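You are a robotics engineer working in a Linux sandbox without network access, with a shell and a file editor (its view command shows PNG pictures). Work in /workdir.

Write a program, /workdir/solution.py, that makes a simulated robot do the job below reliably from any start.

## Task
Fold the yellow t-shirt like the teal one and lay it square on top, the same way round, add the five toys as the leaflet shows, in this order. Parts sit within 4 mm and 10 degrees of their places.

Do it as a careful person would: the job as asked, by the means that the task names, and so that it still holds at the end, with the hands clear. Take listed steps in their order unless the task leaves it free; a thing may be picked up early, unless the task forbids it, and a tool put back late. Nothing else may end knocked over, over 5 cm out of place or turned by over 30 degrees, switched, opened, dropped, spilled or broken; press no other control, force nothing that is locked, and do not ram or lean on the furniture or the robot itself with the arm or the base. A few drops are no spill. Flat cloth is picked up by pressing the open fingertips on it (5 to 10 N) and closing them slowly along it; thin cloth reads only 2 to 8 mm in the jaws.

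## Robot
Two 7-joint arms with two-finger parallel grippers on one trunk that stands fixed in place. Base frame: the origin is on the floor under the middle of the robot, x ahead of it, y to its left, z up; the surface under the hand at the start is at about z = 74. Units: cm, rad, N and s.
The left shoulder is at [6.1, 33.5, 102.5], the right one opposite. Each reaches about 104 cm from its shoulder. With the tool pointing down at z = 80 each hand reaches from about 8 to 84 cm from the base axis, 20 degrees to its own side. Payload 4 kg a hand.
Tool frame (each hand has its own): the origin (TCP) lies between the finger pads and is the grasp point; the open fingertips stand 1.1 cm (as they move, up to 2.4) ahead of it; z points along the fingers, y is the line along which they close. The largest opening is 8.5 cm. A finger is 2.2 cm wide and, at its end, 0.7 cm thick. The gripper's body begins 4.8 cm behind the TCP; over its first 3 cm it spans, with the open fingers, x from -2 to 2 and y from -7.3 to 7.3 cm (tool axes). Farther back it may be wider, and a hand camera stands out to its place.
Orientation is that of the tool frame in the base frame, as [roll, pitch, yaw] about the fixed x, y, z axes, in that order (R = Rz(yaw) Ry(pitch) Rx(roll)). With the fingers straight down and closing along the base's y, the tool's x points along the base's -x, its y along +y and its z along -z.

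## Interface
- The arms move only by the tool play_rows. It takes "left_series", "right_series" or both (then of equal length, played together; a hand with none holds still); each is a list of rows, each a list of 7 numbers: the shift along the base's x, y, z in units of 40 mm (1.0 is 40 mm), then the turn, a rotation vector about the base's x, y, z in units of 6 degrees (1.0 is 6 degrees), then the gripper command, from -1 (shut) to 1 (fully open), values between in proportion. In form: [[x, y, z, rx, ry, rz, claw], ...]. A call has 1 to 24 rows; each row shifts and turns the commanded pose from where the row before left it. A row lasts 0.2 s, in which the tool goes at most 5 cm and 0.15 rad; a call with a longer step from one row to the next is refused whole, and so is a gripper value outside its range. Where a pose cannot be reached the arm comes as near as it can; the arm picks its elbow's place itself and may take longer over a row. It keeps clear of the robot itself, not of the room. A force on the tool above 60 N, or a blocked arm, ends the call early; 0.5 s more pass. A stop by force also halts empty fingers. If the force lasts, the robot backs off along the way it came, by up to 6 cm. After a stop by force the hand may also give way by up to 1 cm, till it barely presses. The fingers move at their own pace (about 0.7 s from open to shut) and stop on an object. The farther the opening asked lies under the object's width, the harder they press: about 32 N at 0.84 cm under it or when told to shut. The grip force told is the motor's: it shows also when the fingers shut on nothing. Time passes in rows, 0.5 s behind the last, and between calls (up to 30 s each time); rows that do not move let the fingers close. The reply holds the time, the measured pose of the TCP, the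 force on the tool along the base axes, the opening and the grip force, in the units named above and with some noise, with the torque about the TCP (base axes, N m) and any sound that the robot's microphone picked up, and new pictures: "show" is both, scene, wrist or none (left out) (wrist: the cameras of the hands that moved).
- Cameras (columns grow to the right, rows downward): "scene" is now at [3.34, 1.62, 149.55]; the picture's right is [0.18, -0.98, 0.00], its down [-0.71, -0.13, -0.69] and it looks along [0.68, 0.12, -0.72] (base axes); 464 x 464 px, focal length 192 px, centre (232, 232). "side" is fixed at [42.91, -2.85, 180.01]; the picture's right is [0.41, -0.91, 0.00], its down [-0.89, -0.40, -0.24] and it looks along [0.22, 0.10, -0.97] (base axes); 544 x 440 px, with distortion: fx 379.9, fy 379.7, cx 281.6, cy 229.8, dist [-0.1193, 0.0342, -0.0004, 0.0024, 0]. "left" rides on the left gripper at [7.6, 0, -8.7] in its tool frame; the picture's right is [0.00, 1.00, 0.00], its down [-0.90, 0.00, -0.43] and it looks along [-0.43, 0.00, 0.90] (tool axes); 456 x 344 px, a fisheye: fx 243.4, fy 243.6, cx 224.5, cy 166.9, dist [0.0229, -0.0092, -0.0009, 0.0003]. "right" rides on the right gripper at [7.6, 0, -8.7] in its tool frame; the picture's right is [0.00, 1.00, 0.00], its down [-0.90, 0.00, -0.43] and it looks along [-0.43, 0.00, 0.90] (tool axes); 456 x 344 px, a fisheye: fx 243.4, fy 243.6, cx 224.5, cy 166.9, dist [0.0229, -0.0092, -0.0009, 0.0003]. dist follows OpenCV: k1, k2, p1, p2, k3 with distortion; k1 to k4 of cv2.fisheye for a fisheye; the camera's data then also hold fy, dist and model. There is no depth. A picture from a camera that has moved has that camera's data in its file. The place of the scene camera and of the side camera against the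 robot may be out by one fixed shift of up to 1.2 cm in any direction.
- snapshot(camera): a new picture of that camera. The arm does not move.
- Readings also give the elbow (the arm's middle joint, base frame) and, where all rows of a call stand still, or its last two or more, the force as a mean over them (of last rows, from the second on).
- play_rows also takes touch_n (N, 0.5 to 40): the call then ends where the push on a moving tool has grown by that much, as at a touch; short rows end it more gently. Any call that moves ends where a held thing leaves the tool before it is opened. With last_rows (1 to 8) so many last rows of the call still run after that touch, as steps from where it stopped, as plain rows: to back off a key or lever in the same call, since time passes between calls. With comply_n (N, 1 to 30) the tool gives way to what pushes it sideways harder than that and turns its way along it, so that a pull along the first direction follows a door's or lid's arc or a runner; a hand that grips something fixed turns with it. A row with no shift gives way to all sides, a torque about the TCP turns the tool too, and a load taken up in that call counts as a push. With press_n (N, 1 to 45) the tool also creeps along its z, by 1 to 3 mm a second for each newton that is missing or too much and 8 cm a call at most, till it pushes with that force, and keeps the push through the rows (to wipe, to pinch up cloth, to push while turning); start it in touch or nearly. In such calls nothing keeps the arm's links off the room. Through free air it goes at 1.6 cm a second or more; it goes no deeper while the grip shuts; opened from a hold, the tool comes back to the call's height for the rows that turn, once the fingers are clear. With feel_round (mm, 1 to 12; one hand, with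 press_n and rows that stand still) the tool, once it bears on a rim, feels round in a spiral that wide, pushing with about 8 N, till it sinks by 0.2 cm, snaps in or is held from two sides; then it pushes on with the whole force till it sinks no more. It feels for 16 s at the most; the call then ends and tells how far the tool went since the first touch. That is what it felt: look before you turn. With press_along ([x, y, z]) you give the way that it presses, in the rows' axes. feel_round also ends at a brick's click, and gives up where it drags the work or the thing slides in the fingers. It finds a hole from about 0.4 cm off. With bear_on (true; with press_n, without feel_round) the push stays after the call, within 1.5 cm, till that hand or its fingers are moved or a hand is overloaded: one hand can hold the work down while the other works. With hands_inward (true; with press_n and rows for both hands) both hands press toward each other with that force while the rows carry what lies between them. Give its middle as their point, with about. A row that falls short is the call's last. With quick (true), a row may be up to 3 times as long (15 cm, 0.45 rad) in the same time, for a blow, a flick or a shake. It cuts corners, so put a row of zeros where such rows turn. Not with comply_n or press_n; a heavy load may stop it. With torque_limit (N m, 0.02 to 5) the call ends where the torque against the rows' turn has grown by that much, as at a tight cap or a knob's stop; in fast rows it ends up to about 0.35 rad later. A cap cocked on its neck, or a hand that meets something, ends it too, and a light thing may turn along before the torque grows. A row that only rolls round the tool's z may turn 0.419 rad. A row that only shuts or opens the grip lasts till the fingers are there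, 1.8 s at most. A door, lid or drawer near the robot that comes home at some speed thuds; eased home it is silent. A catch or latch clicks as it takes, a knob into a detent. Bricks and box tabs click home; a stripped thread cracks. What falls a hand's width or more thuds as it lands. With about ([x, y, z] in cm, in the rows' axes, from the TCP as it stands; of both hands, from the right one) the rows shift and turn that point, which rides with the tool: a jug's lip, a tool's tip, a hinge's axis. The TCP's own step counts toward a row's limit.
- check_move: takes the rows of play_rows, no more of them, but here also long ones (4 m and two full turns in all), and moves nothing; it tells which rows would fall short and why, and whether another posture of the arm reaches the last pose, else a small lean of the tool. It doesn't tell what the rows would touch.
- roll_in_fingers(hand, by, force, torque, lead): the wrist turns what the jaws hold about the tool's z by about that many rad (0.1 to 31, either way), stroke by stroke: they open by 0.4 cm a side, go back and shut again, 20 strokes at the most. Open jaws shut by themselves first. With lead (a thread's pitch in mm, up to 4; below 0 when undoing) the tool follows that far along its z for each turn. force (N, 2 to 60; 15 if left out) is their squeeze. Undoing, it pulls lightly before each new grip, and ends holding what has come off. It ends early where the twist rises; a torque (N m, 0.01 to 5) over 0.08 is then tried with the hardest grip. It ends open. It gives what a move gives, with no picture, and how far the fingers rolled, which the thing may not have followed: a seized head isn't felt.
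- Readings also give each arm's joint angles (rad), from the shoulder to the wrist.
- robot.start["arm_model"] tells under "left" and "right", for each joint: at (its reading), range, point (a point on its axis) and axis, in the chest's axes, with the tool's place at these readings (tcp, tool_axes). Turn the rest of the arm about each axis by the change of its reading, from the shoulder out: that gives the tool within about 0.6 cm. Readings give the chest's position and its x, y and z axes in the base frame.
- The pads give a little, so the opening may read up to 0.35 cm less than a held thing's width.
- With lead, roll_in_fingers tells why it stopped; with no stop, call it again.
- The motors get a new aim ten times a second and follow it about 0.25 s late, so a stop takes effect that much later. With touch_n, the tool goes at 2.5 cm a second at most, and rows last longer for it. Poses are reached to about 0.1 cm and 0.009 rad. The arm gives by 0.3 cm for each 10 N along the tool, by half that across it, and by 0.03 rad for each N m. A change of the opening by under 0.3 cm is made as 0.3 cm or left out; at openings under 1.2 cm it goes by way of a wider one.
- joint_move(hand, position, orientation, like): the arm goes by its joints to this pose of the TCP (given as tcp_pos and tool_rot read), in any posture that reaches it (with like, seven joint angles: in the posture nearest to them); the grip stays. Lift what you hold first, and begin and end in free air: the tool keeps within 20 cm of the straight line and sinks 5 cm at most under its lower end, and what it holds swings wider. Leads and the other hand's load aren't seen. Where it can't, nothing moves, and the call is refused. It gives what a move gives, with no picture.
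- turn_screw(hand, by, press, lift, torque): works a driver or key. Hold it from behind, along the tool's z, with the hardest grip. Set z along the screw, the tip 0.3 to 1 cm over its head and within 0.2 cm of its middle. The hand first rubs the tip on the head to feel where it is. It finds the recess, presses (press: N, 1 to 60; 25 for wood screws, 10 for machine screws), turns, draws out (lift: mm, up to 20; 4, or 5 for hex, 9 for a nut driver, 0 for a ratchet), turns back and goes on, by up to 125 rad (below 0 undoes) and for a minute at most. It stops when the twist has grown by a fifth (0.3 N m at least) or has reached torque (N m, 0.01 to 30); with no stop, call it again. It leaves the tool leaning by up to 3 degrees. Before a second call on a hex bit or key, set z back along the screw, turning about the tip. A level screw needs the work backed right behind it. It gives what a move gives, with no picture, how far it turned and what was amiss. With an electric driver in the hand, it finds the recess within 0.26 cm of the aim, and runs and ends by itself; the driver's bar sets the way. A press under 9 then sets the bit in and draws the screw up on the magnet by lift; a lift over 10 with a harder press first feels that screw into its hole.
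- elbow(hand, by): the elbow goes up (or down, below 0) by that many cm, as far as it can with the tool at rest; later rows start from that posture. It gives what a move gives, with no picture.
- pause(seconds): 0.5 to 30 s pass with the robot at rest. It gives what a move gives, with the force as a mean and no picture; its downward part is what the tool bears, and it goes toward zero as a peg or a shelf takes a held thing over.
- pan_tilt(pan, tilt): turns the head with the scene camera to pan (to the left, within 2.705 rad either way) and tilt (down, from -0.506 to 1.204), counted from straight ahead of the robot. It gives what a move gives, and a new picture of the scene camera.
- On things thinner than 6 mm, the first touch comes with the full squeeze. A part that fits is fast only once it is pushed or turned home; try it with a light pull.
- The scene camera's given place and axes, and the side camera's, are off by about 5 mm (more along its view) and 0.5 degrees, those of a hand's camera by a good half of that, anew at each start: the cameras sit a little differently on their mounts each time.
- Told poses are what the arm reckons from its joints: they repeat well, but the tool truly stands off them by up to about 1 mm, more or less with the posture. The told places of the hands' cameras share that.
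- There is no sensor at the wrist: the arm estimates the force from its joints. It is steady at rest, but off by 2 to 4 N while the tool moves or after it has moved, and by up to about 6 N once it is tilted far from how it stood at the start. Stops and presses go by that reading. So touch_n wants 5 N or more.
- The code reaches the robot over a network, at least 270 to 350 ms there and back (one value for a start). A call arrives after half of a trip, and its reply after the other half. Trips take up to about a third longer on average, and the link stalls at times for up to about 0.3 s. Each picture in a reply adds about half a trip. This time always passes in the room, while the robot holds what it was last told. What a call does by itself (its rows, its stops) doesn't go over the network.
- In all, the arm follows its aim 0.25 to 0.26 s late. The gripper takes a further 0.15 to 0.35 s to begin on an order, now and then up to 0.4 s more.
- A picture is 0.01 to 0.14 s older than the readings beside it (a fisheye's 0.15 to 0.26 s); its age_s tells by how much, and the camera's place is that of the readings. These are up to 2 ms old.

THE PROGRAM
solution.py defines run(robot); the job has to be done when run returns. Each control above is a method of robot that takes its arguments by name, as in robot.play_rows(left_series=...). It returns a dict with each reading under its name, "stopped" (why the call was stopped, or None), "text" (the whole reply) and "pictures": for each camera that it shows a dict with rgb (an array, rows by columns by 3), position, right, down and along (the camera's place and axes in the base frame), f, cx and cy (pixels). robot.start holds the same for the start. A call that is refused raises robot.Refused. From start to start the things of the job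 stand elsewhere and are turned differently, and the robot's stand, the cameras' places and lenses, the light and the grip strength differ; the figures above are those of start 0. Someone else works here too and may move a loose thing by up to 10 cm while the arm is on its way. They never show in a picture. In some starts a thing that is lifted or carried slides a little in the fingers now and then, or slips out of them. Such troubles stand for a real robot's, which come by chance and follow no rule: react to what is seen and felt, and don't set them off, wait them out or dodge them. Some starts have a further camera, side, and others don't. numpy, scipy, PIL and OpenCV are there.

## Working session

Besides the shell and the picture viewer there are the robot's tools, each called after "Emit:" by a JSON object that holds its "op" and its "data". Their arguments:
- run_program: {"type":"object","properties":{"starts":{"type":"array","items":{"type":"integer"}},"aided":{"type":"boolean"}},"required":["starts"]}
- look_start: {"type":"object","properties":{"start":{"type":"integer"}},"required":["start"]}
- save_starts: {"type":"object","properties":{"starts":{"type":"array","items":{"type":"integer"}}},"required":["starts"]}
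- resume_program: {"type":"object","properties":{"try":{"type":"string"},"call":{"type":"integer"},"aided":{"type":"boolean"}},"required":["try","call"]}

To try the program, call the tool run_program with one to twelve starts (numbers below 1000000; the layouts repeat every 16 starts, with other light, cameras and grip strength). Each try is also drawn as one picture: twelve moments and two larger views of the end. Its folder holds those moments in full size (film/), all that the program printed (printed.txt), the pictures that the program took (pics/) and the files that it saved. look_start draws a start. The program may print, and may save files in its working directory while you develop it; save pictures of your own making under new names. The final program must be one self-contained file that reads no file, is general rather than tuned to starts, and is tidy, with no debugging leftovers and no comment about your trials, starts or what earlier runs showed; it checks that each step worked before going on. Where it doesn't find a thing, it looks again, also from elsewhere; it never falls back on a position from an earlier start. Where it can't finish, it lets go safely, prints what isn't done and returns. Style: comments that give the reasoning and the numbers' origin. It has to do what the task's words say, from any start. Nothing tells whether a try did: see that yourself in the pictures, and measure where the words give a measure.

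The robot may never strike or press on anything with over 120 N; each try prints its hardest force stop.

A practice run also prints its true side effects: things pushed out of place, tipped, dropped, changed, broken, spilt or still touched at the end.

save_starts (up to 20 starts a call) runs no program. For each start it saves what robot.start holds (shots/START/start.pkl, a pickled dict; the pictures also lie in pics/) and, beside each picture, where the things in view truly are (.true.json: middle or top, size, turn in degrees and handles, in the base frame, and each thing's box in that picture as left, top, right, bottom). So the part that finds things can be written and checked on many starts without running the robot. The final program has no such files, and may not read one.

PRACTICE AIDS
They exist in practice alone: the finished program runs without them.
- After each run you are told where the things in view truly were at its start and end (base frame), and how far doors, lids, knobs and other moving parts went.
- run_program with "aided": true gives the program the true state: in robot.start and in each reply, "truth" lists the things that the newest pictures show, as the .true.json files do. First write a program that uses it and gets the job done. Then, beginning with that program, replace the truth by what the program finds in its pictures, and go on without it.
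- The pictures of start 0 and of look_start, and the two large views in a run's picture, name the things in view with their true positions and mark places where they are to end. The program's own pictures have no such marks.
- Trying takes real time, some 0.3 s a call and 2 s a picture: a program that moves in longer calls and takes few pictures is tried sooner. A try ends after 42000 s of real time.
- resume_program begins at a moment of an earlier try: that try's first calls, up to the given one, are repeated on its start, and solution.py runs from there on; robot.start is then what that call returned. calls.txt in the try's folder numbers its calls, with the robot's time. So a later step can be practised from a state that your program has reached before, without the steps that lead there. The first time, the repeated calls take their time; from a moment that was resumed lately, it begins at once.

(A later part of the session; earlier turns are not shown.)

View /workdir/view/a.png

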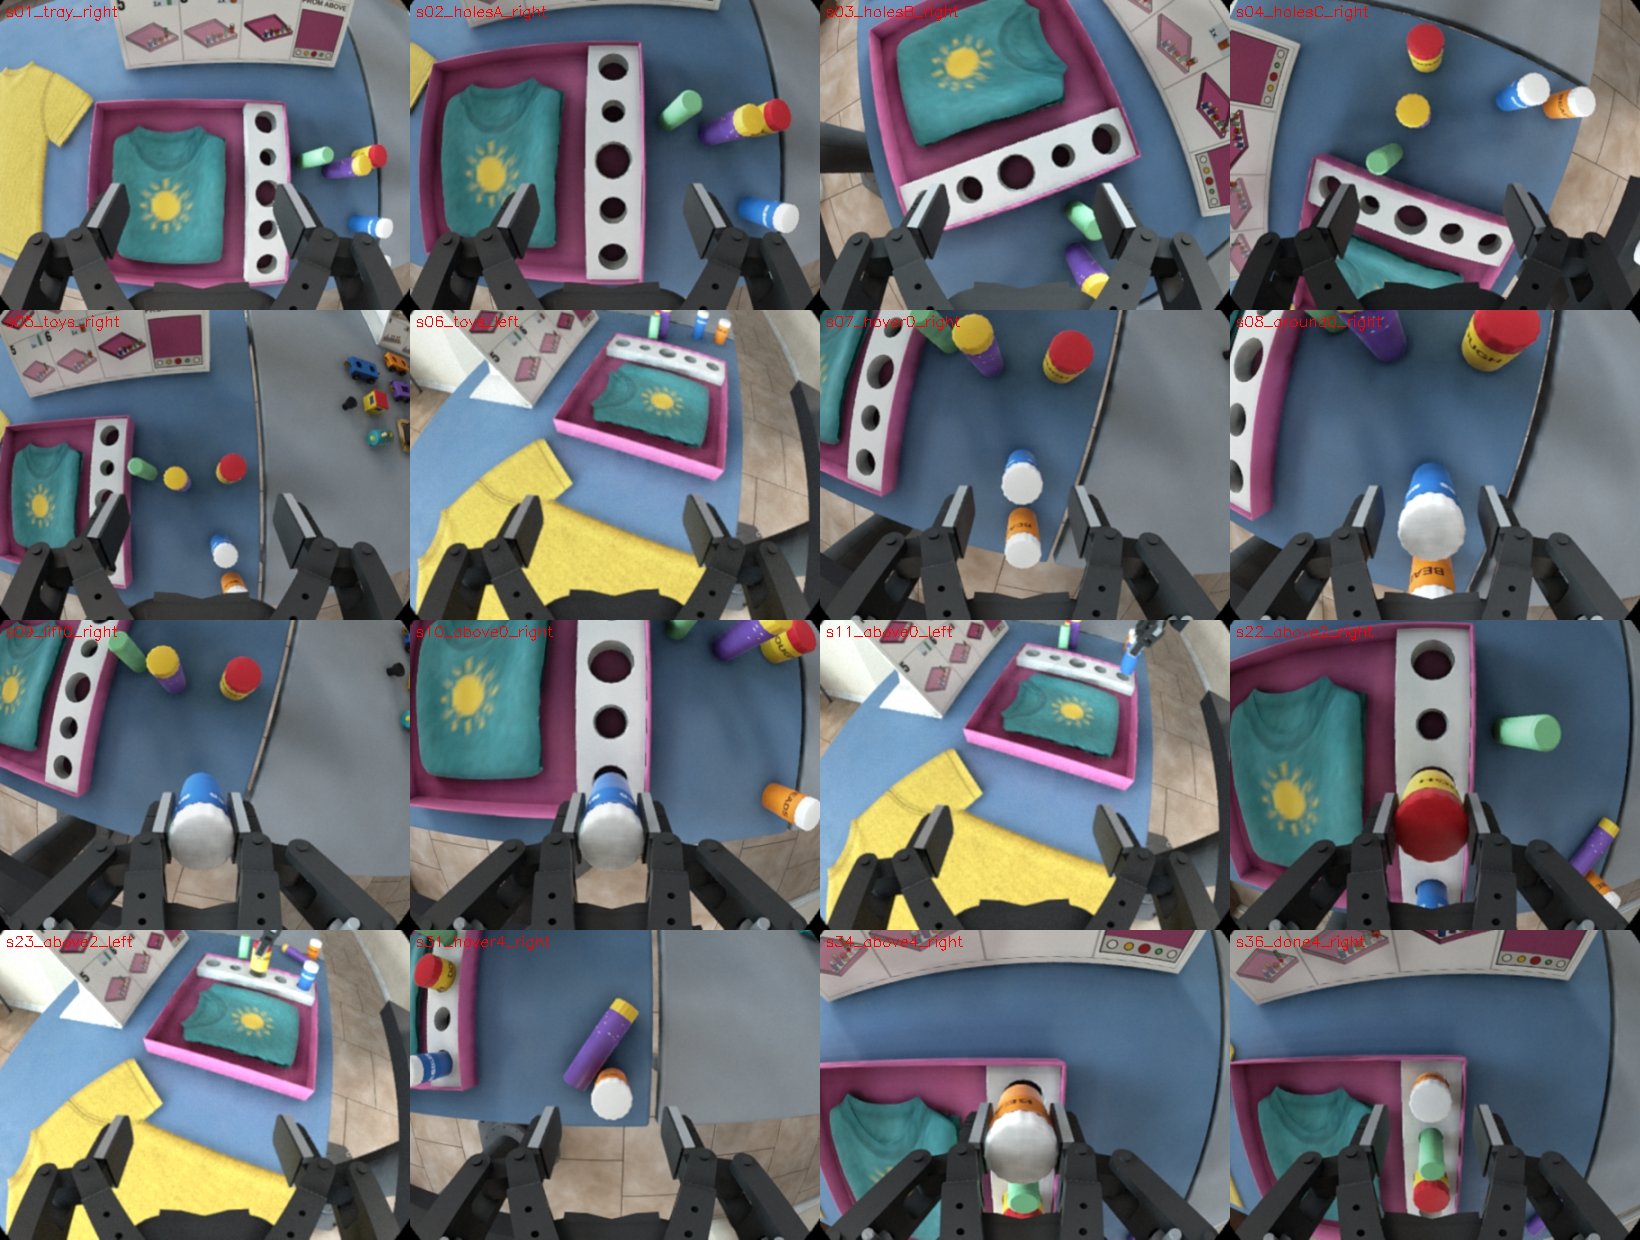

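```bash
cd /workdir; ls; ls dev runs* 2>/dev/null | head -80
```

```text
__pycache__
dev
pics
runs
shots
solution.py
start0
view
dev:
base.py
base2.py
cam.py
e1.py
e2.py
e3.py
e4.py
mont.py
stage.py

runs:
002_start0
003_start12
004_start0
004_start11
004_start13
004_start6
005_start0
005_start11
005_start12
005_start2
005_start5
005_start7
005_start8
005_start9
006_start0
006_start1
006_start13
006_start20
006_start26
006_start3
006_start8
006_start9
```

```bash
cd /workdir; cat dev/base2.py; cat dev/e3.py; cat dev/e4.py; cat dev/cam.py; cat dev/stage.py; cat dev/mont.py
```

```text
import numpy as np, cv2, pickle, time
from scipy.spatial.transform import Rotation as Rot, Slerp
TABLE = 74.0
IDS = {(77.9, 41.2): 0, (68.3, 42.2): 1, (70.1, 43.5): 2, (67.3, 39.9): 3, (65.6, 42.5): 4, (72.8, 36.1): 5, (72.9, 40.0): 6, (67.6, 33.2): 7, (66.7, 29.1): 8, (73.8, 36.0): 9, (65.6, 34.9): 10, (75.4, 28.4): 11, (56.4, 43.8): 12, (59.9, 46.6): 13, (58.8, 33.3): 14, (64.4, 29.7): 15}
say = print
def print(*a):
    with open('log.txt', 'a') as f: say(*a, file=f)
H = ('left', 'right')
def rz(a): return Rot.from_euler('z', a, degrees=True).as_matrix()
def ry(a): return Rot.from_euler('y', a, degrees=True).as_matrix()
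def rx(a): return Rot.from_euler('x', a, degrees=True).as_matrix()
def tool(heading=0, lean=0): return rz(heading) @ ry(-lean) @ np.diag([1.0, -1.0, -1.0])
def claw(cm): return float(np.clip(cm / 4.26 - 1, -1, 1))
class Frame:
    def __init__(s, o, yaw):
        s.o = np.array(o[:2], float); s.yaw = yaw; a = np.radians(yaw)
        s.u = np.array([np.cos(a), np.sin(a)]); s.v = np.array([-s.u[1], s.u[0]])
    def __call__(s, u, v, h=0): return np.array([*(s.o + u * s.u + v * s.v), TABLE + h])
    def of(s, p): d = np.array(p[:2]) - s.o; return np.array([d @ s.u, d @ s.v])
def shirt_frame(t):
    c = np.array(t['own_corners'])[:, :2]; o = (c[0] + c[1]) / 2; d = np.array(t['neck'][:2]) - o
    return Frame(o, np.degrees(np.arctan2(d[1], d[0])))
SHOULDER = {'left': np.array([6.1, 33.3, 102.5]), 'right': np.array([6.1, -33.3, 102.5])}
def lean_for(h, G, heading, least=0, reach=71.0):
    for lean in range(int(least), 86):
        R = tool(heading, lean)
        if np.linalg.norm(G + R @ [1.1, 0, -33.4] - SHOULDER[h]) < reach: return lean
    print('NO LEAN', h, G, heading); return 60
class B:
    def __init__(s, robot):
        s.r = robot; s.last = robot.start; s.n = 0; s.t0 = time.time()
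        s.grip = {h: claw(robot.start[h + '_opening']) for h in H}
        for h in H:
            if robot.start[h + '_opening'] < 1.6: s.grip[h] = -1.0
        s.off = {h: np.array([-1.1, 0, 2.4]) for h in H}
        s.T = {t['name']: t for t in robot.start.get('truth', [])}
    def layout(s):
        c = np.array(s.T['yellow t-shirt']['centre'][:2]); return IDS[min(IDS, key=lambda k: np.linalg.norm(c - k))]
    def ready(s):
        for h, p, R, like in (('left', [62, 30, 102], tool(0, 20), [0.1, 0.5, 0.0, 1.5, 0, 0.8, -0.1]), ('right', [45, -5, 98], tool(85, 45), [-0.5, 0.8, -1.2, 2.0, 0, 0.4, 1.1])):
            s.last = s.r.joint_move(hand=h, position=p, orientation=[float(x) for x in Rot.from_matrix(R).as_euler('xyz')], like=like)
    def pos(s, h): return np.array(s.last[h + '_tcp_pos'], float)
    def rot(s, h): return Rot.from_euler('xyz', s.last[h + '_tool_rot']).as_matrix()
    def tip(s, h): return s.pos(h) + s.rot(h) @ s.off[h]
    def info(s, tag=''):
        L = s.last
        print(f"{tag} t={L['t']} real={time.time()-s.t0:.0f}", 'STOP ' + L['stopped'] if L['stopped'] else '')
        for h in H: print('    ', h[0], np.round(s.tip(h), 1), 'F', L[h + '_ft_force'], 'op', L[h + '_opening'], L[h + '_grip_force'], 'q', np.round(L[h + '_joint angles'], 1), 'elb', np.round(L[h+'_elbow']))
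    def move(s, way, step=4.0, turn=0.13, **k):
        """way: list of {hand: (tip, R, opening), 'n': rows}"""
        hands = [h for h in H if any(h in w for w in way)]
        cur = {h: [s.tip(h), s.rot(h), s.grip[h]] for h in hands}
        rows = {h: [] for h in hands}
        for w in way:
            goal = {}; n = w.get('n', 1)
            for h in hands:
                a = list(w.get(h, ())) + [None] * 3
                goal[h] = [cur[h][0] if a[0] is None else np.array(a[0], float), cur[h][1] if a[1] is None else a[1], cur[h][2] if a[2] is None else claw(a[2])]
                ang = np.linalg.norm(Rot.from_matrix(goal[h][1] @ cur[h][1].T).as_rotvec())
                n = max(n, int(np.ceil(np.linalg.norm(goal[h][0] - cur[h][0]) / w.get('step', step) - 1e-6)), int(np.ceil(ang / turn)))
            for h in hands:
                (p0, R0, g0), (p1, R1, g1) = cur[h], goal[h]
                v = Rot.from_matrix(R1 @ R0.T).as_rotvec()
                tcp = lambda f: p0 + (p1 - p0) * f - Rot.from_rotvec(v * f).as_matrix() @ R0 @ s.off[h]
                for i in range(n):
                    rows[h].append([*((tcp((i + 1) / n) - tcp(i / n)) / 4), *(np.degrees(v) / n / 6), g0 + (g1 - g0) * (i + 1) / n])
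                cur[h] = goal[h]
        s.play(rows, **k)
        for h in hands:
            e = np.linalg.norm(s.tip(h) - cur[h][0]); a = np.degrees(np.linalg.norm(Rot.from_matrix(s.rot(h) @ cur[h][1].T).as_rotvec()))
            if (e > 0.7 or a > 2) and not k: print('  !! short', h, round(e, 1), round(a, 1), np.round(cur[h][0], 1), [l for l in s.last['text'].split('\n') if not any(l.startswith(x) for x in ('t:', 'left_', 'right_', 'chest', 'head'))])
        return s.last
    def play(s, series, show='none', **k):
        n = max(len(v) for v in series.values())
        for i in range(0, n, 24):
            a = {h + '_series': [[float(x) for x in r] for r in v[i:i + 24]] for h, v in series.items()}
            s.last = s.r.play_rows(**a, show=show if i + 24 >= n else 'none', **k)
            for h in series: s.grip[h] = a[h + '_series'][-1][6]
            if s.last['stopped']: print('  !! stopped', s.last['stopped']); break
        return s.last
    def snap(s, cam, tag=''):
        r = s.r.snapshot(camera=cam); s.n += 1
        p = r['pictures'][cam]
        for t in r.get('truth', []): s.T[t['name']] = t
        pickle.dump({'pic': p, 'truth': r.get('truth'), 'reply': {k: v for k, v in r.items() if k != 'pictures'}}, open(f's{s.n:02d}_{tag}_{cam}.pkl', 'wb'))
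        return p
    def shirt(s, tag=''):
        t = s.T['yellow t-shirt']; print('  shirt', tag, {k: v for k, v in t.items() if k not in ('name', 'box', 'corners')}); return t
    def pinch(s, at, opening=4.0, press=7, n=5, air=0):
        """at: {hand: (G, R)}"""
        up = lambda z: {h: (G + [0, 0, z + air], R, opening) for h, (G, R) in at.items()}
        s.move([up(4), dict(up(0.5), step=2)])
        if air: s.info('air'); s.grip.update({h: -1 for h in at}); return
        g = claw(opening)
        s.play({h: [[0] * 6 + [g]] * 3 for h in at}, press_n=press, press_along=[0, 0, -1]); s.info('pressed')
        s.play({h: [[0, 0, -0.002, 0, 0, 0, g + (-1 - g) * (i + 1) / n] for i in range(n)] + [[0, 0, 0.002, 0, 0, 0, -1]] * 2 for h in at}, press_n=press, press_along=[0, 0, -1]); s.info('shut')
def run(robot, air=AIR):
    b = B(robot); S = shirt_frame(b.T['yellow t-shirt']); tray = np.array(b.T['gift tray']['centre']); teal = tray + [-0.1, 3.2, 0]
    print('tray', tray, 'shirt', S.o, S.yaw)
    F = Frame((max(tray[0] - 17, 42), tray[1] + 22), 0)      # origin: hem end of the first fold line
    A = np.array([0, 0, air])
    k = b.layout()
    V = dict(lean=50, op=4.0, sleeve=(33, -22.3), n=5, op3=5.5, press=7)
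    V.update({0: {}, 2: dict(op=3.0, op3=4.5), 11: dict(lean=40), 12: dict(op=5.0, op3=7.0), 7: dict(n=2), 5: dict(sleeve=(36, -18.5)), 9: dict(press=10, n=8), 8: dict(lean=60)}.get(k, {})); print(k, V)
    b.ready(); b.info('ready')
    GL, GR = S(*V['sleeve']), S(2.6, -15.3)
    RL = tool(S.yaw, lean_for('left', GL, S.yaw, 20)); RR = tool(S.yaw + 90, V['lean'])
    b.pinch({'left': (GL, RL), 'right': (GR, RR)}, V['op'], V['press'], V['n'], air=air)
    su = V['sleeve'][0]; sd = -22.3 - V['sleeve'][1]
    aL, aR = F(su, -9, 29 + sd), F(2.6, -9, 22)
    b.move([{'left': (GL + [0, -3, 10] + A,), 'right': (GR + [0, -2, 6] + A,)},
            {'left': (aL, tool(0, lean_for('left', aL, 0, 40))), 'right': (aR, tool(80, 55))}], step=2.5); b.info('apex')
    b.snap('scene', 'apex'); b.snap('side', 'apex'); t = b.shirt('apex')
    if not air:
        c = F.of(t['own_corners'][1]); d = F.of(t['own_corners'][2]); print('trail', c, d)
        o = F(c[0], c[1] - 7.45); F = Frame(o, np.degrees(np.arctan2(d[1] - 25.2 - (c[1] - 16.65), d[0] - c[0]))); print(F.o, F.yaw)
    eL, eR = F(su, 30 + sd, 1.5) + A, F(2.6, 23, 1.5) + A
    b.move([{'left': (F(su, 4, 27 + sd),), 'right': (F(2.6, 4, 20),)},
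            {'left': (F(su, 21, 11 + sd) + A,), 'right': (F(2.6, 20, 5) + A, tool(75, 55))},
            {'left': (eL, tool(0, lean_for('left', eL, 0, 20))), 'right': (eR,)}], step=2.5); b.info('laid')
    b.move([{'left': (None, None, 3), 'right': (None, None, 3), 'n': 2}, {'left': (eL + [0, 3, 0.5],), 'right': (eR + [0, 2, 0.5],), 'n': 3},
            {'left': (eL + [0, 3, 8],), 'right': (eR + [0, 2, 8],)},
            {'left': (F(25, 12, 30), tool(0, 30), 8.5), 'right': (F(-3, -15, 20), tool(70, 55), 4)}]); b.info('clear')
    b.snap('left', 'flip'); b.snap('side', 'flip'); t = b.shirt('flip')
    # tuck
    if air: C = Frame(F(0, 9.2), F.yaw)
    else:
        n = np.array(t['neck'][:2]); C = Frame(n - 43.3 * F.u, F.yaw); print('centre line in F', F.of(n))
    GL, GR = C(41, 9.2), C(2.8, 9.2)
    RL = tool(F.yaw, lean_for('left', GL, F.yaw, 20)); RR = tool(F.yaw + 75, 50)
    b.pinch({'left': (GL, RL), 'right': (GR, RR)}, V['op'], V['press'], V['n'], air=air)
    aL, aR = F(41, -1, 21), F(2.8, -1, 20)
    b.move([{'left': (GL + [0, -3, 6] + A,), 'right': (GR + [0, -3, 6] + A,)},
            {'left': (aL, tool(0, lean_for('left', aL, 0, 30))), 'right': (aR,)}], step=2.5); b.info('apex2')
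    b.snap('scene', 'apex2'); b.snap('side', 'apex2')
    eL, eR = F(41, 17, 1.5) + A, F(2.8, 17, 1.5) + A
    b.move([{'left': (F(41, 10, 8) + A,), 'right': (F(2.8, 10, 7) + A,)},
            {'left': (eL, RL), 'right': (eR,)}], step=2); b.info('laid2')
    b.move([{'left': (None, None, 3), 'right': (None, None, 3), 'n': 2}, {'left': (eL + [0, 3, 0.5],), 'right': (eR + [0, 2, 0.5],), 'n': 3},
            {'left': (eL + [0, 3, 8],), 'right': (eR + [0, 2, 8],)},
            {'left': (F(25, 9, 28), tool(0, 30), 8.5), 'right': (F(5, -15, 20), tool(80, 55), 5)}]); b.info('clear2')
    b.snap('left', 'tuck'); b.snap('side', 'tuck'); t = b.shirt('tuck')
    # drape
    GL, GR = F(21.5, 16.5), F(21.5, 2)
    RL = tool(F.yaw - 90, 15); RR = tool(F.yaw + 90, lean_for('right', GR, F.yaw + 90, 25))
    b.move([{'left': (GL + [0, 0, 12], RL), 'right': (GR + [0, 0, 12], RR)}])
    b.pinch({'left': (GL, RL), 'right': (GR, RR)}, V['op3'], V['press'], V['n'], air=air)
    P = Frame(teal, 0); RL2, RR2 = ry(-45) @ tool(-90, 25), ry(-45) @ tool(90, 25)
    b.move([{'left': (F(21.5, 16.5, 28), RL2), 'right': (F(21.5, 2, 28), RR2)}], step=2.5); b.info('hang')
    b.snap('scene', 'hang')
    b.move([{'left': (P(12, 7.25, 28),), 'right': (P(12, -7.25, 28),)}], step=2.5); b.info('over')
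    b.snap('scene', 'over')
    pit = {50: 10, 55: 20, 60: 30, 65: 40}[round(tray[0])]; RL3, RR3 = ry(-pit) @ tool(-90, 20), ry(-pit) @ tool(90, 20)
    b.move([{'left': (P(11, 7.25, 24),), 'right': (P(11, -7.25, 24),)}, {'left': (P(-3, 7.25, 9) + A, RL3), 'right': (P(-3, -7.25, 9) + A, RR3)},
            {'left': (P(-9.5, 7.25, 4.6) + A, RL3), 'right': (P(-9.5, -7.25, 4.6) + A, RR3)}], step=2); b.info('laid3')
    b.snap('scene', 'laid3')
    b.move([{'left': (None, None, 3.5), 'right': (None, None, 3.5), 'n': 3}, {'left': (P(-13, 7.25, 7) + A,), 'right': (P(-13, -7.25, 7) + A,), 'n': 3},
            {'left': (P(-13, 12, 15) + A,), 'right': (P(-13, -12, 15) + A,)},
            {'left': (P(-5, 35, 25), tool(-45, 30)), 'right': (P(0, 0, 22), tool(30, 30), 8.5)}]); b.info('clear3')
    b.snap('right', 'end'); b.snap('side', 'end'); b.shirt('end')
TOYS = [('bubble bottle', 3.2, 9.2), ('kaleidoscope', 2.9, 10.5), ('dough tub', 4.0, 6.6), ('sidewalk chalk', 2.5, 9.0), ('bead tube', 3.5, 7.8)]
def run(robot):
    b = B(robot); tray = np.array(b.T['gift tray']['centre']); k = b.layout(); print('tray', tray, k)
    b.off = {h: np.zeros(3) for h in H}
    b.ready()
    T = Frame(tray, 0); R0 = tool(0, 15)
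    show = lambda n, tag: print('  ', tag, n, b.T[n]['centre'], 'tilt', b.T[n]['tilt'], 'yaw', b.T[n]['yaw'], 'tcp', b.pos('right'), b.last['right_opening'], b.last['right_grip_force'], b.last['right_ft_force'])
    b.move([{'right': (T(0, -2, 24), tool(0, 35)), 'left': (T(-2, 32, 20), tool(-70, 55))}]); b.snap('right', 'tray')
    b.move([{'right': (T(-3, -12, 16), tool(0, 30))}]); b.snap('right', 'holesA')
    b.move([{'right': (T(0, -14, 16), tool(70, 30))}]); b.snap('right', 'holesB')
    b.move([{'right': (T(0, -20, 18), tool(-70, 20))}]); b.snap('right', 'holesC')
    b.move([{'right': (T(0, -28, 26), tool(0, 35))}]); b.snap('right', 'toys'); b.snap('left', 'toys')
    for i, (n, d, hgt) in enumerate(TOYS):
        g = max(hgt - 1.5, 6.3)
        def best():
            c = np.array(b.T[n]['centre'][:2]); o = [np.array(b.T[m[0]]['centre'][:2]) - c for m in TOYS[i + 1:]]
            def clear(hd):
                F = Frame((0, 0), hd); return min([6] + [np.hypot(max(abs(F.of(x)[0]) - 2, 0), max(abs(F.of(x)[1]) - 6, 0)) for x in o]) - abs(hd) / 100
            return c, max(range(-75, 76, 15), key=clear)
        c, hd = best(); R = tool(hd, 15)
        for tries in range(3):
            b.move([{'right': ([*c, 89], R, d + 2.5)}]); b.snap('right', f'hover{i}'); show(n, 'hover')
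            c2, hd = best(); R = tool(hd, 15)
            if np.linalg.norm(c2 - c) < 0.3: break
            print('MOVED', n, c, c2); c = c2
        b.move([{'right': ([*c, 74 + g], R)}], step=2); b.snap('right', f'around{i}'); show(n, 'around')
        b.move([{'right': (None, None, d - 0.4), 'n': 1}, {'right': (), 'n': 2}]); show(n, 'grip')
        b.move([{'right': ([*c, 74 + g + 11.5],)}]); b.snap('right', f'lift{i}'); show(n, 'lift')
        off = np.array([[0, 0], [0.1, 0], [0, 0.15], [-0.2, 0], [0, -0.3]][(i + k) % 5]) if k >= 6 else np.zeros(2)
        hole = T(-11.2 + 5.6 * i, -12.3)[:2] + off
        b.move([{'right': ([*hole, 74 + g + 11.5], R0)}, {'right': ([*hole, 74 + g + 4.6],)}]); b.snap('right', f'above{i}'); b.snap('left', f'above{i}'); show(n, f'above off={off}')
        b.move([{'right': ([*hole, 74 + g + 0.2],)}], step=0.4, touch_n=5); show(n, 'in')
        p = b.pos('right')
        b.move([{'right': (None, None, d + 1.6)}, {'right': ([p[0], p[1], 89],)}]); b.snap('right', f'done{i}'); show(n, 'done')
    print(b.T['gift tray'])
import numpy as np, cv2, pickle, json
def project(p, P):
    d = np.asarray(P, float) - np.asarray(p['position'])
    x, y, z = d @ np.asarray(p['right']), d @ np.asarray(p['down']), d @ np.asarray(p['along'])
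    fy = p.get('fy', p['f'])
    if p.get('model') == 'fisheye':
        r = np.hypot(x, y) + 1e-9; th = np.arctan2(r, z); k = p['dist']
        s = th * (1 + k[0]*th**2 + k[1]*th**4 + k[2]*th**6 + k[3]*th**8) / r
        u, v = x * s, y * s; ok = th < 1.3
    else:
        ok = z > 1; z = np.maximum(z, 1); u, v = x / z, y / z
        if 'dist' in p:
            k = p['dist']; r2 = u*u + v*v; s = 1 + k[0]*r2 + k[1]*r2*r2; ok &= r2 < 1.5
            u, v = u*s + 2*k[2]*u*v + k[3]*(r2 + 2*u*u), v*s + k[2]*(r2 + 2*v*v) + 2*k[3]*u*v
    return np.where(ok, p['f']*u + p['cx'], -99), np.where(ok, fy*v + p['cy'], -99)
def ortho(p, o, ang, ur, vr, z, ppc=10, grid=True):
    """picture up = u axis, picture left = +v"""
    U, V = np.meshgrid(np.arange(ur[1], ur[0], -1/ppc), np.arange(vr[1], vr[0], -1/ppc), indexing='ij')
    c, s = np.cos(ang), np.sin(ang)
    P = np.stack([o[0] + c*U - s*V, o[1] + s*U + c*V, np.full_like(U, z)], -1)
    u, v = project(p, P)
    im = cv2.remap(np.ascontiguousarray(p['rgb'][:, :, ::-1]), u.astype('f4') - 0.5, v.astype('f4') - 0.5, cv2.INTER_CUBIC)
    if grid:
        ov = im.copy()
        for a in range(int(np.ceil(ur[0]/5))*5, int(ur[1])+1, 5):
            r = int(round((ur[1]-a)*ppc)); cv2.line(ov, (0, r), (im.shape[1], r), (255,255,255), 1); cv2.putText(im, str(a), (2, r-2), 0, 0.35, (0,0,255), 1); cv2.putText(ov, str(a), (2, r-2), 0, 0.35, (0,0,255), 1)
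        for a in range(int(np.ceil(vr[0]/5))*5, int(vr[1])+1, 5):
            r = int(round((vr[1]-a)*ppc)); cv2.line(ov, (r, 0), (r, im.shape[0]), (255,255,255), 1); cv2.putText(im, str(a), (r+2, im.shape[0]-4), 0, 0.35, (0,0,255), 1); cv2.putText(ov, str(a), (r+2, im.shape[0]-4), 0, 0.35, (0,0,255), 1)
        im = cv2.addWeighted(im, 0.7, ov, 0.3, 0)
    return im
def load(f):
    if f.endswith('.pkl'): return pickle.load(open(f, 'rb'))['pic']
    p = json.load(open(f[:-4] + '.json')); p['rgb'] = cv2.imread(f)[:, :, ::-1]; return p
import sys, glob, re, pickle; sys.path.insert(0, 'dev')
from cam import *
# stage.py run pattern kind cols [starts]
run, pat, kind, cols = sys.argv[1], sys.argv[2], sys.argv[3], int(sys.argv[4])
ims = []
dirs = sorted(glob.glob(f'runs/{run}_start*'), key=lambda d: int(d.split('start')[1]))
if len(sys.argv) > 5: dirs = [d for d in dirs if d.split('start')[1] in sys.argv[5:]]
for d in dirs:
    tray = np.array([float(x) for x in re.search(r'tray \[([^\]]*)\]', open(d + '/log.txt').read()).group(1).split()])
    for f in sorted(glob.glob(f'{d}/s*_{pat}.pkl')):
        p = load(f)
        if kind == 'pile':
            im = ortho(p, tray[:2] + [-0.1, 3.2], 0, (-17, 17), (-16, 16), 78.0, 12, grid=False)
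            cv2.rectangle(im, (int((16-9.45)*12), int((17-11.45)*12)), (int((16+9.45)*12), int((17+11.45)*12)), (255, 255, 255), 1)
        elif kind == 'table':
            im = ortho(p, (max(tray[0] - 17, 42), tray[1] + 22), 0, (-6, 50), (-10, 40), 74.5, 8)
        else:
            im = p['rgb'][:, :, ::-1].copy()
            if kind != 'raw':
                a = [int(x) for x in kind.split(',')]; im = cv2.resize(im[a[1]:a[3], a[0]:a[2]], None, fx=400/(a[2]-a[0]), fy=400/(a[2]-a[0]), interpolation=cv2.INTER_CUBIC)
        cv2.putText(im, d.split('start')[1] + ' ' + f.split('/')[-1][:-4], (20, 16), 0, 0.5, (0, 0, 255), 1); ims.append(im)
Hh = max(i.shape[0] for i in ims); W = max(i.shape[1] for i in ims)
o = np.zeros(((len(ims) + cols - 1) // cols * Hh, cols * W, 3), np.uint8)
for k, i in enumerate(ims): o[k//cols*Hh:k//cols*Hh+i.shape[0], k%cols*W:k%cols*W+i.shape[1]] = i
cv2.imwrite(f"view/{pat.replace('*','')}.png", o)
import sys,cv2,numpy as np
# usage: mont.py out cols scale rot180 files...
out,cols,sc,rot=sys.argv[1],int(sys.argv[2]),float(sys.argv[3]),int(sys.argv[4])
ims=[]
for f in sys.argv[5:]:
    if f.endswith('.pkl'):
        import pickle; im=pickle.load(open(f,'rb'))['pic']['rgb'][:,:,::-1].copy()
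    else: im=cv2.imread(f)
    if rot: im=im[::-1,::-1].copy()
    im=cv2.resize(im,None,fx=sc,fy=sc,interpolation=cv2.INTER_CUBIC if sc>=1 else cv2.INTER_AREA)
    cv2.putText(im,f.split('/')[-1][:-4],(5,16),0,0.5,(0,0,255),1)
    ims.append(im)
H=max(i.shape[0] for i in ims);W=max(i.shape[1] for i in ims)
rows=(len(ims)+cols-1)//cols
o=np.zeros((rows*H,cols*W,3),np.uint8)
for k,i in enumerate(ims): o[k//cols*H:k//cols*H+i.shape[0],k%cols*W:k%cols*W+i.shape[1]]=i
cv2.imwrite(out,o)
```

```bash
cd /workdir; ls view runs/005_start9 runs/005_start9/film; cat runs/005_start9/log.txt | cut -c1-420
```

```text
runs/005_start9:
calls.txt
film
film.png
log.txt
pics
printed.txt
s01_apex_scene.pkl
s02_apex_side.pkl
s03_flip_left.pkl
s04_flip_side.pkl
s05_apex2_scene.pkl
s06_apex2_side.pkl
s07_tuck_left.pkl
s08_tuck_side.pkl
s09_hang_scene.pkl
s10_over_scene.pkl
s11_laid3_scene.pkl
s12_end_right.pkl
s13_end_side.pkl
solution.py

runs/005_start9/film:
00_0s.png
01_16s.png
02_28s.png
03_39s.png
04_50s.png
05_58s.png
06_72s.png
07_77s.png
08_95s.png
09_105s.png
10_106s.png
11_113s.png

view:
a.png
b.png
end_right.png
flip_left.png
side0.png
side1.png
side2.png
side3.png
tuck_left.png
tray [ 60.  -10.5  75.8] shirt [50.65 36.65] -1.6478705591143001
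9 {'lean': 50, 'op': 4.0, 'sleeve': (33, -22.3), 'n': 8, 'op3': 5.5, 'press': 10}
ready t=12.9 real=40 
     l [61.8 30.  99.4] F [-1.9, 0.0, 0.1] op 8.51 0.0 q [ 0.1  0.4 -0.   1.5  0.   0.9 -0.1] elb [ 22.  33. 141.]
     r [45.1 -4.1 95.5] F [1.2, -0.3, 1.3] op 8.51 0.1 q [-0.6  0.7 -1.2  2.  -0.1  0.5  1.2] elb [ 27. -49. 135.]
pressed t=17.7 real=105 
     l [83.2 13.4 74. ] F [-2.2, 2.4, 6.5] op 4.03 1.0 q [ 0.3  1.2  0.   0.7  0.1  0.9 -0.3] elb [ 44.  22. 116.]
     r [52.8 21.3 74.1] F [0.6, 0.0, 7.3] op 3.99 0.9 q [ 0.1  1.3 -0.9  1.4  0.   0.2  1.2] elb [ 46. -29. 114.]
shut t=28.4 real=580 
     l [83.3 13.4 74.2] F [-1.0, 1.2, 10.2] op 0.42 4.7 q [ 0.3  1.2  0.   0.7  0.1  0.9 -0.3] elb [ 44.  22. 116.]
     r [53.  21.4 74.2] F [0.6, -0.5, 11.0] op 0.42 5.9 q [ 0.1  1.3 -0.9  1.4  0.   0.2  1.2] elb [ 46. -29. 114.]
  !! short left 1.2 0.7 [ 76.    2.5 103. ] ["left joints allow a turn about the tool's z of: [4.014, -2.967]", "right joints allow a turn about the tool's z of: [5.236, -3.316]"]
  !! short right 0.9 0.5 [45.6  2.5 96. ] ["left joints allow a turn about the tool's z of: [4.014, -2.967]", "right joints allow a turn about the tool's z of: [5.236, -3.316]"]
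apex t=32.3 real=744 
     l [ 75.6   2.7 101.9] F [-2.9, 1.6, -2.0] op 0.42 3.9 q [ 0.7  0.7  0.2  1.1  0.2  0.8 -0.7] elb [ 28.  16. 134.]
     r [45.4  2.3 95.2] F [1.8, 0.3, 0.2] op 0.19 37.2 q [-0.5  0.8 -1.3  2.1 -0.1  0.2  1.1] elb [ 32. -50. 131.]
  shirt apex {'centre': [65.2, 7.9, 83.8], 'top_z': 104.0, 'own_corners': [[44.3, 1.4, 94.6], [42.4, 17.1, 74.2], [77.8, 25.8, 74.2], [77.2, 1.9, 101.8]], 'lies_open': 0.51, 'neck': [84.5, 4.8, 81.8]}
trail [-0.6  5.6] [34.8 14.3]
[42.4   9.65] 0.24277727376682057
laid t=38.5 real=1005 
     l [75.3 39.7 75.5] F [-1.1, -0.1, -0.6] op 0.42 4.3 q [-0.2  1.  -0.2  1.3  0.2  0.6 -0. ] elb [ 40.  41. 126.]
     r [44.9 32.8 75.6] F [2.8, -1.0, 1.9] op 0.19 36.5 q [ 0.5  1.2 -0.8  1.6 -0.2 -0.3  1. ] elb [ 42. -16. 116.]
clear t=43.7 real=1143 
     l [ 67.3  21.8 104. ] F [-1.3, 2.3, -0.7] op 8.47 0.0 q [ 0.1  0.4 -0.2  1.4  0.3  0.8 -0.4] elb [ 23.  31. 141.]
     r [39.3 -5.4 93.9] F [0.9, -0.8, 1.6] op 3.84 0.0 q [-0.8  0.8 -1.4  2.4  0.1 -0.1  0.9] elb [ 25. -55. 133.]
  shirt flip {'centre': [64.5, 24.1, 74.5], 'top_z': 76.4, 'own_corners': [[42.4, 35.1, 75.3], [41.9, 22.1, 74.2], [77.5, 28.0, 74.2], [76.3, 39.2, 75.0]], 'lies_open': 0.69, 'neck': [83.8, 20.3, 74.2]}
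centre line in F [41.44475506 10.47448224]
pressed t=49.7 real=1233 
     l [81.7 29.4 74. ] F [-2.4, -0.1, 6.8] op 4.03 1.1 q [-0.   1.1 -0.2  1.   0.3  0.7 -0.2] elb [ 44.  34. 121.]
     r [43.5 29.4 74. ] F [0.1, -1.3, 8.0] op 3.84 0.2 q [ 0.5  1.2 -0.7  1.7 -0.3 -0.3  1.1] elb [ 41. -16. 119.]
shut t=57.6 real=1554 
     l [81.9 29.4 74.1] F [-1.7, 1.8, 9.4] op 0.46 8.3 q [-0.   1.1 -0.2  1.   0.3  0.7 -0.2] elb [ 44.  34. 121.]
     r [43.8 29.5 74.1] F [4.8, -0.1, 9.1] op 0.46 5.1 q [ 0.4  1.2 -0.7  1.7 -0.3 -0.4  1.1] elb [ 41. -17. 118.]
  !! short left 1.1 0.8 [83.4  8.8 95. ] ["left joints allow a turn about the tool's z of: [3.665, -2.793]", "right joints allow a turn about the tool's z of: [5.236, -3.665]"]
  !! short right 0.8 0.8 [45.2  8.7 94. ] ["left joints allow a turn about the tool's z of: [3.665, -2.793]", "right joints allow a turn about the tool's z of: [5.236, -3.665]"]
apex2 t=61.1 real=1665 
     l [83.   8.8 94. ] F [-1.4, 1.3, -2.3] op 0.42 8.1 q [ 0.3  1.  -0.1  0.7  0.3  1.  -0.5] elb [ 39.  22. 126.]
     r [44.8  8.5 93.3] F [2.0, 1.6, 0.3] op 0.42 3.9 q [-0.2  0.7 -1.   2.  -0.2  0.   1. ] elb [ 32. -40. 135.]
laid2 t=66.1 real=1812 
     l [83.3 26.7 75.5] F [-1.7, -0.9, -0.3] op 0.42 8.4 q [ 0.   1.2 -0.2  0.8  0.3  0.8 -0.2] elb [ 45.  32. 119.]
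     r [45.1 26.7 75.4] F [1.7, -1.5, 0.4] op 0.42 4.2 q [ 0.4  1.2 -0.8  1.7 -0.3 -0.3  1.1] elb [ 42. -19. 120.]
clear2 t=71.9 real=1913 
     l [ 67.4  18.8 102. ] F [-1.4, 2.1, -0.7] op 8.47 0.0 q [ 0.2  0.4 -0.2  1.4  0.3  0.8 -0.5] elb [ 24.  30. 140.]
     r [47.4 -5.3 94. ] F [2.5, -0.7, 0.2] op 5.05 0.0 q [-0.7  0.9 -1.3  2.  -0.   0.3  1.3] elb [ 30. -56. 128.]
  shirt tuck {'centre': [65.0, 18.7, 74.8], 'top_z': 76.8, 'own_corners': [[46.0, 31.1, 74.2], [41.7, 10.9, 74.2], [73.0, 23.9, 74.2], [77.2, 18.3, 74.4]], 'lies_open': 0.58, 'neck': [84.7, 19.2, 74.2]}
pressed t=80.7 real=2024 
     l [63.9 26.2 74.1] F [-1.4, -0.2, 4.9] op 5.51 0.5 q [-0.3  1.1 -0.7  1.3  0.4  0.9  1.3] elb [ 40.  46. 123.]
     r [64.  11.9 74. ] F [0.2, 0.6, 5.8] op 5.55 1.5 q [ 0.3  1.2 -0.6  0.9  0.2  0.9  1. ] elb [ 44. -22. 117.]
shut t=91.4 real=2475 
     l [64.  26.3 74.4] F [-2.0, -0.6, 9.9] op 0.87 9.1 q [-0.3  1.1 -0.7  1.3  0.4  0.9  1.3] elb [ 40.  46. 123.]
     r [64.1 12.  74.4] F [0.7, 0.4, 9.9] op 0.84 6.8 q [ 0.3  1.2 -0.6  0.9  0.2  0.9  1. ] elb [ 44. -22. 117.]
  !! short right 1.1 1.0 [ 63.9  11.7 102. ] ["left joints allow a turn about the tool's z of: [2.443, -5.934]", "right joints allow a turn about the tool's z of: [5.061, -3.142]"]
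hang t=94.9 real=2616 
     l [ 63.6  26.3 101.4] F [-1.7, -0.7, -2.5] op 0.8 6.4 q [-1.   0.6 -1.2  1.9  0.4  0.2  1.5] elb [ 18.  53. 138.]
     r [ 63.5  11.5 101. ] F [1.4, 0.3, -0.2] op 0.76 4.9 q [ 0.7  0.5 -0.   1.6  0.6  0.2  0.5] elb [ 22. -20. 139.]
over t=99.5 real=2771 
     l [ 72.   0. 102.] F [-1.6, -0.1, -1.4] op 0.8 5.7 q [ 0.2  0.6 -0.4  1.5  0.4  0.2  1. ] elb [ 28.  30. 138.]
     r [ 72.  -14.4 102. ] F [2.3, 0.7, 1.7] op 0.76 4.6 q [-0.4  0.6 -0.9  1.7  0.5  0.3  1.2] elb [ 27. -43. 138.]
laid3 t=105.3 real=2959 
     l [50.4 -0.2 78.6] F [-1.9, -0.2, -0.8] op 0.8 5.9 q [ 0.8  0.7  0.1  2.1  0.2 -0.3  0.8] elb [ 25.  15. 136.]
     r [ 50.5 -14.6  78.7] F [2.7, -0.2, 0.4] op 0.76 4.6 q [ 0.2  0.6 -0.1  2.4  0.3 -0.4  1.1] elb [ 30. -29. 137.]
clear3 t=111.5 real=3029 
     l [54.9 27.7 99. ] F [-1.1, -0.3, -0.5] op 3.5 0.1 q [-0.6  0.3 -0.6  1.8 -0.3  0.8  1.1] elb [ 16.  40. 143.]
     r [59.9 -7.3 96. ] F [0.9, 0.7, -0.2] op 8.47 0.1 q [ 0.1  0.4 -0.4  1.7  0.2  0.5 -0.1] elb [ 24. -31. 141.]
  shirt end {'centre': [58.0, -8.0, 77.9], 'top_z': 80.6, 'own_corners': [[66.8, -0.5, 77.4], [67.9, -18.4, 75.6], [62.2, -7.7, 77.0], [63.7, -8.4, 77.5]], 'lies_open': 0.3, 'neck': [68.7, -6.5, 76.7]}
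```

View /workdir/start0/pics/000_scene.png

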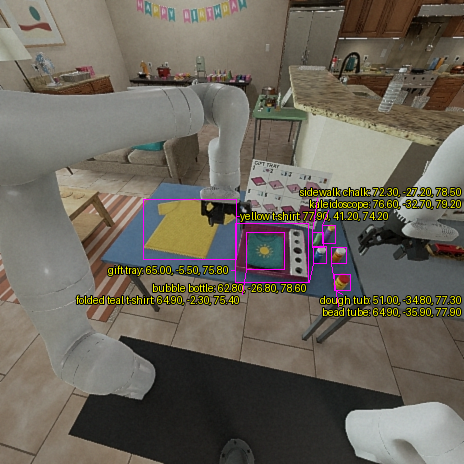

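```bash
cd /workdir; python dev/stage.py 005 flip_left table 4; python dev/stage.py 005 tuck_left table 4; python dev/stage.py 005 end_right pile 4; ls view
```

```text
a.png
b.png
end_right.png
flip_left.png
side0.png
side1.png
side2.png
side3.png
tuck_left.png
```

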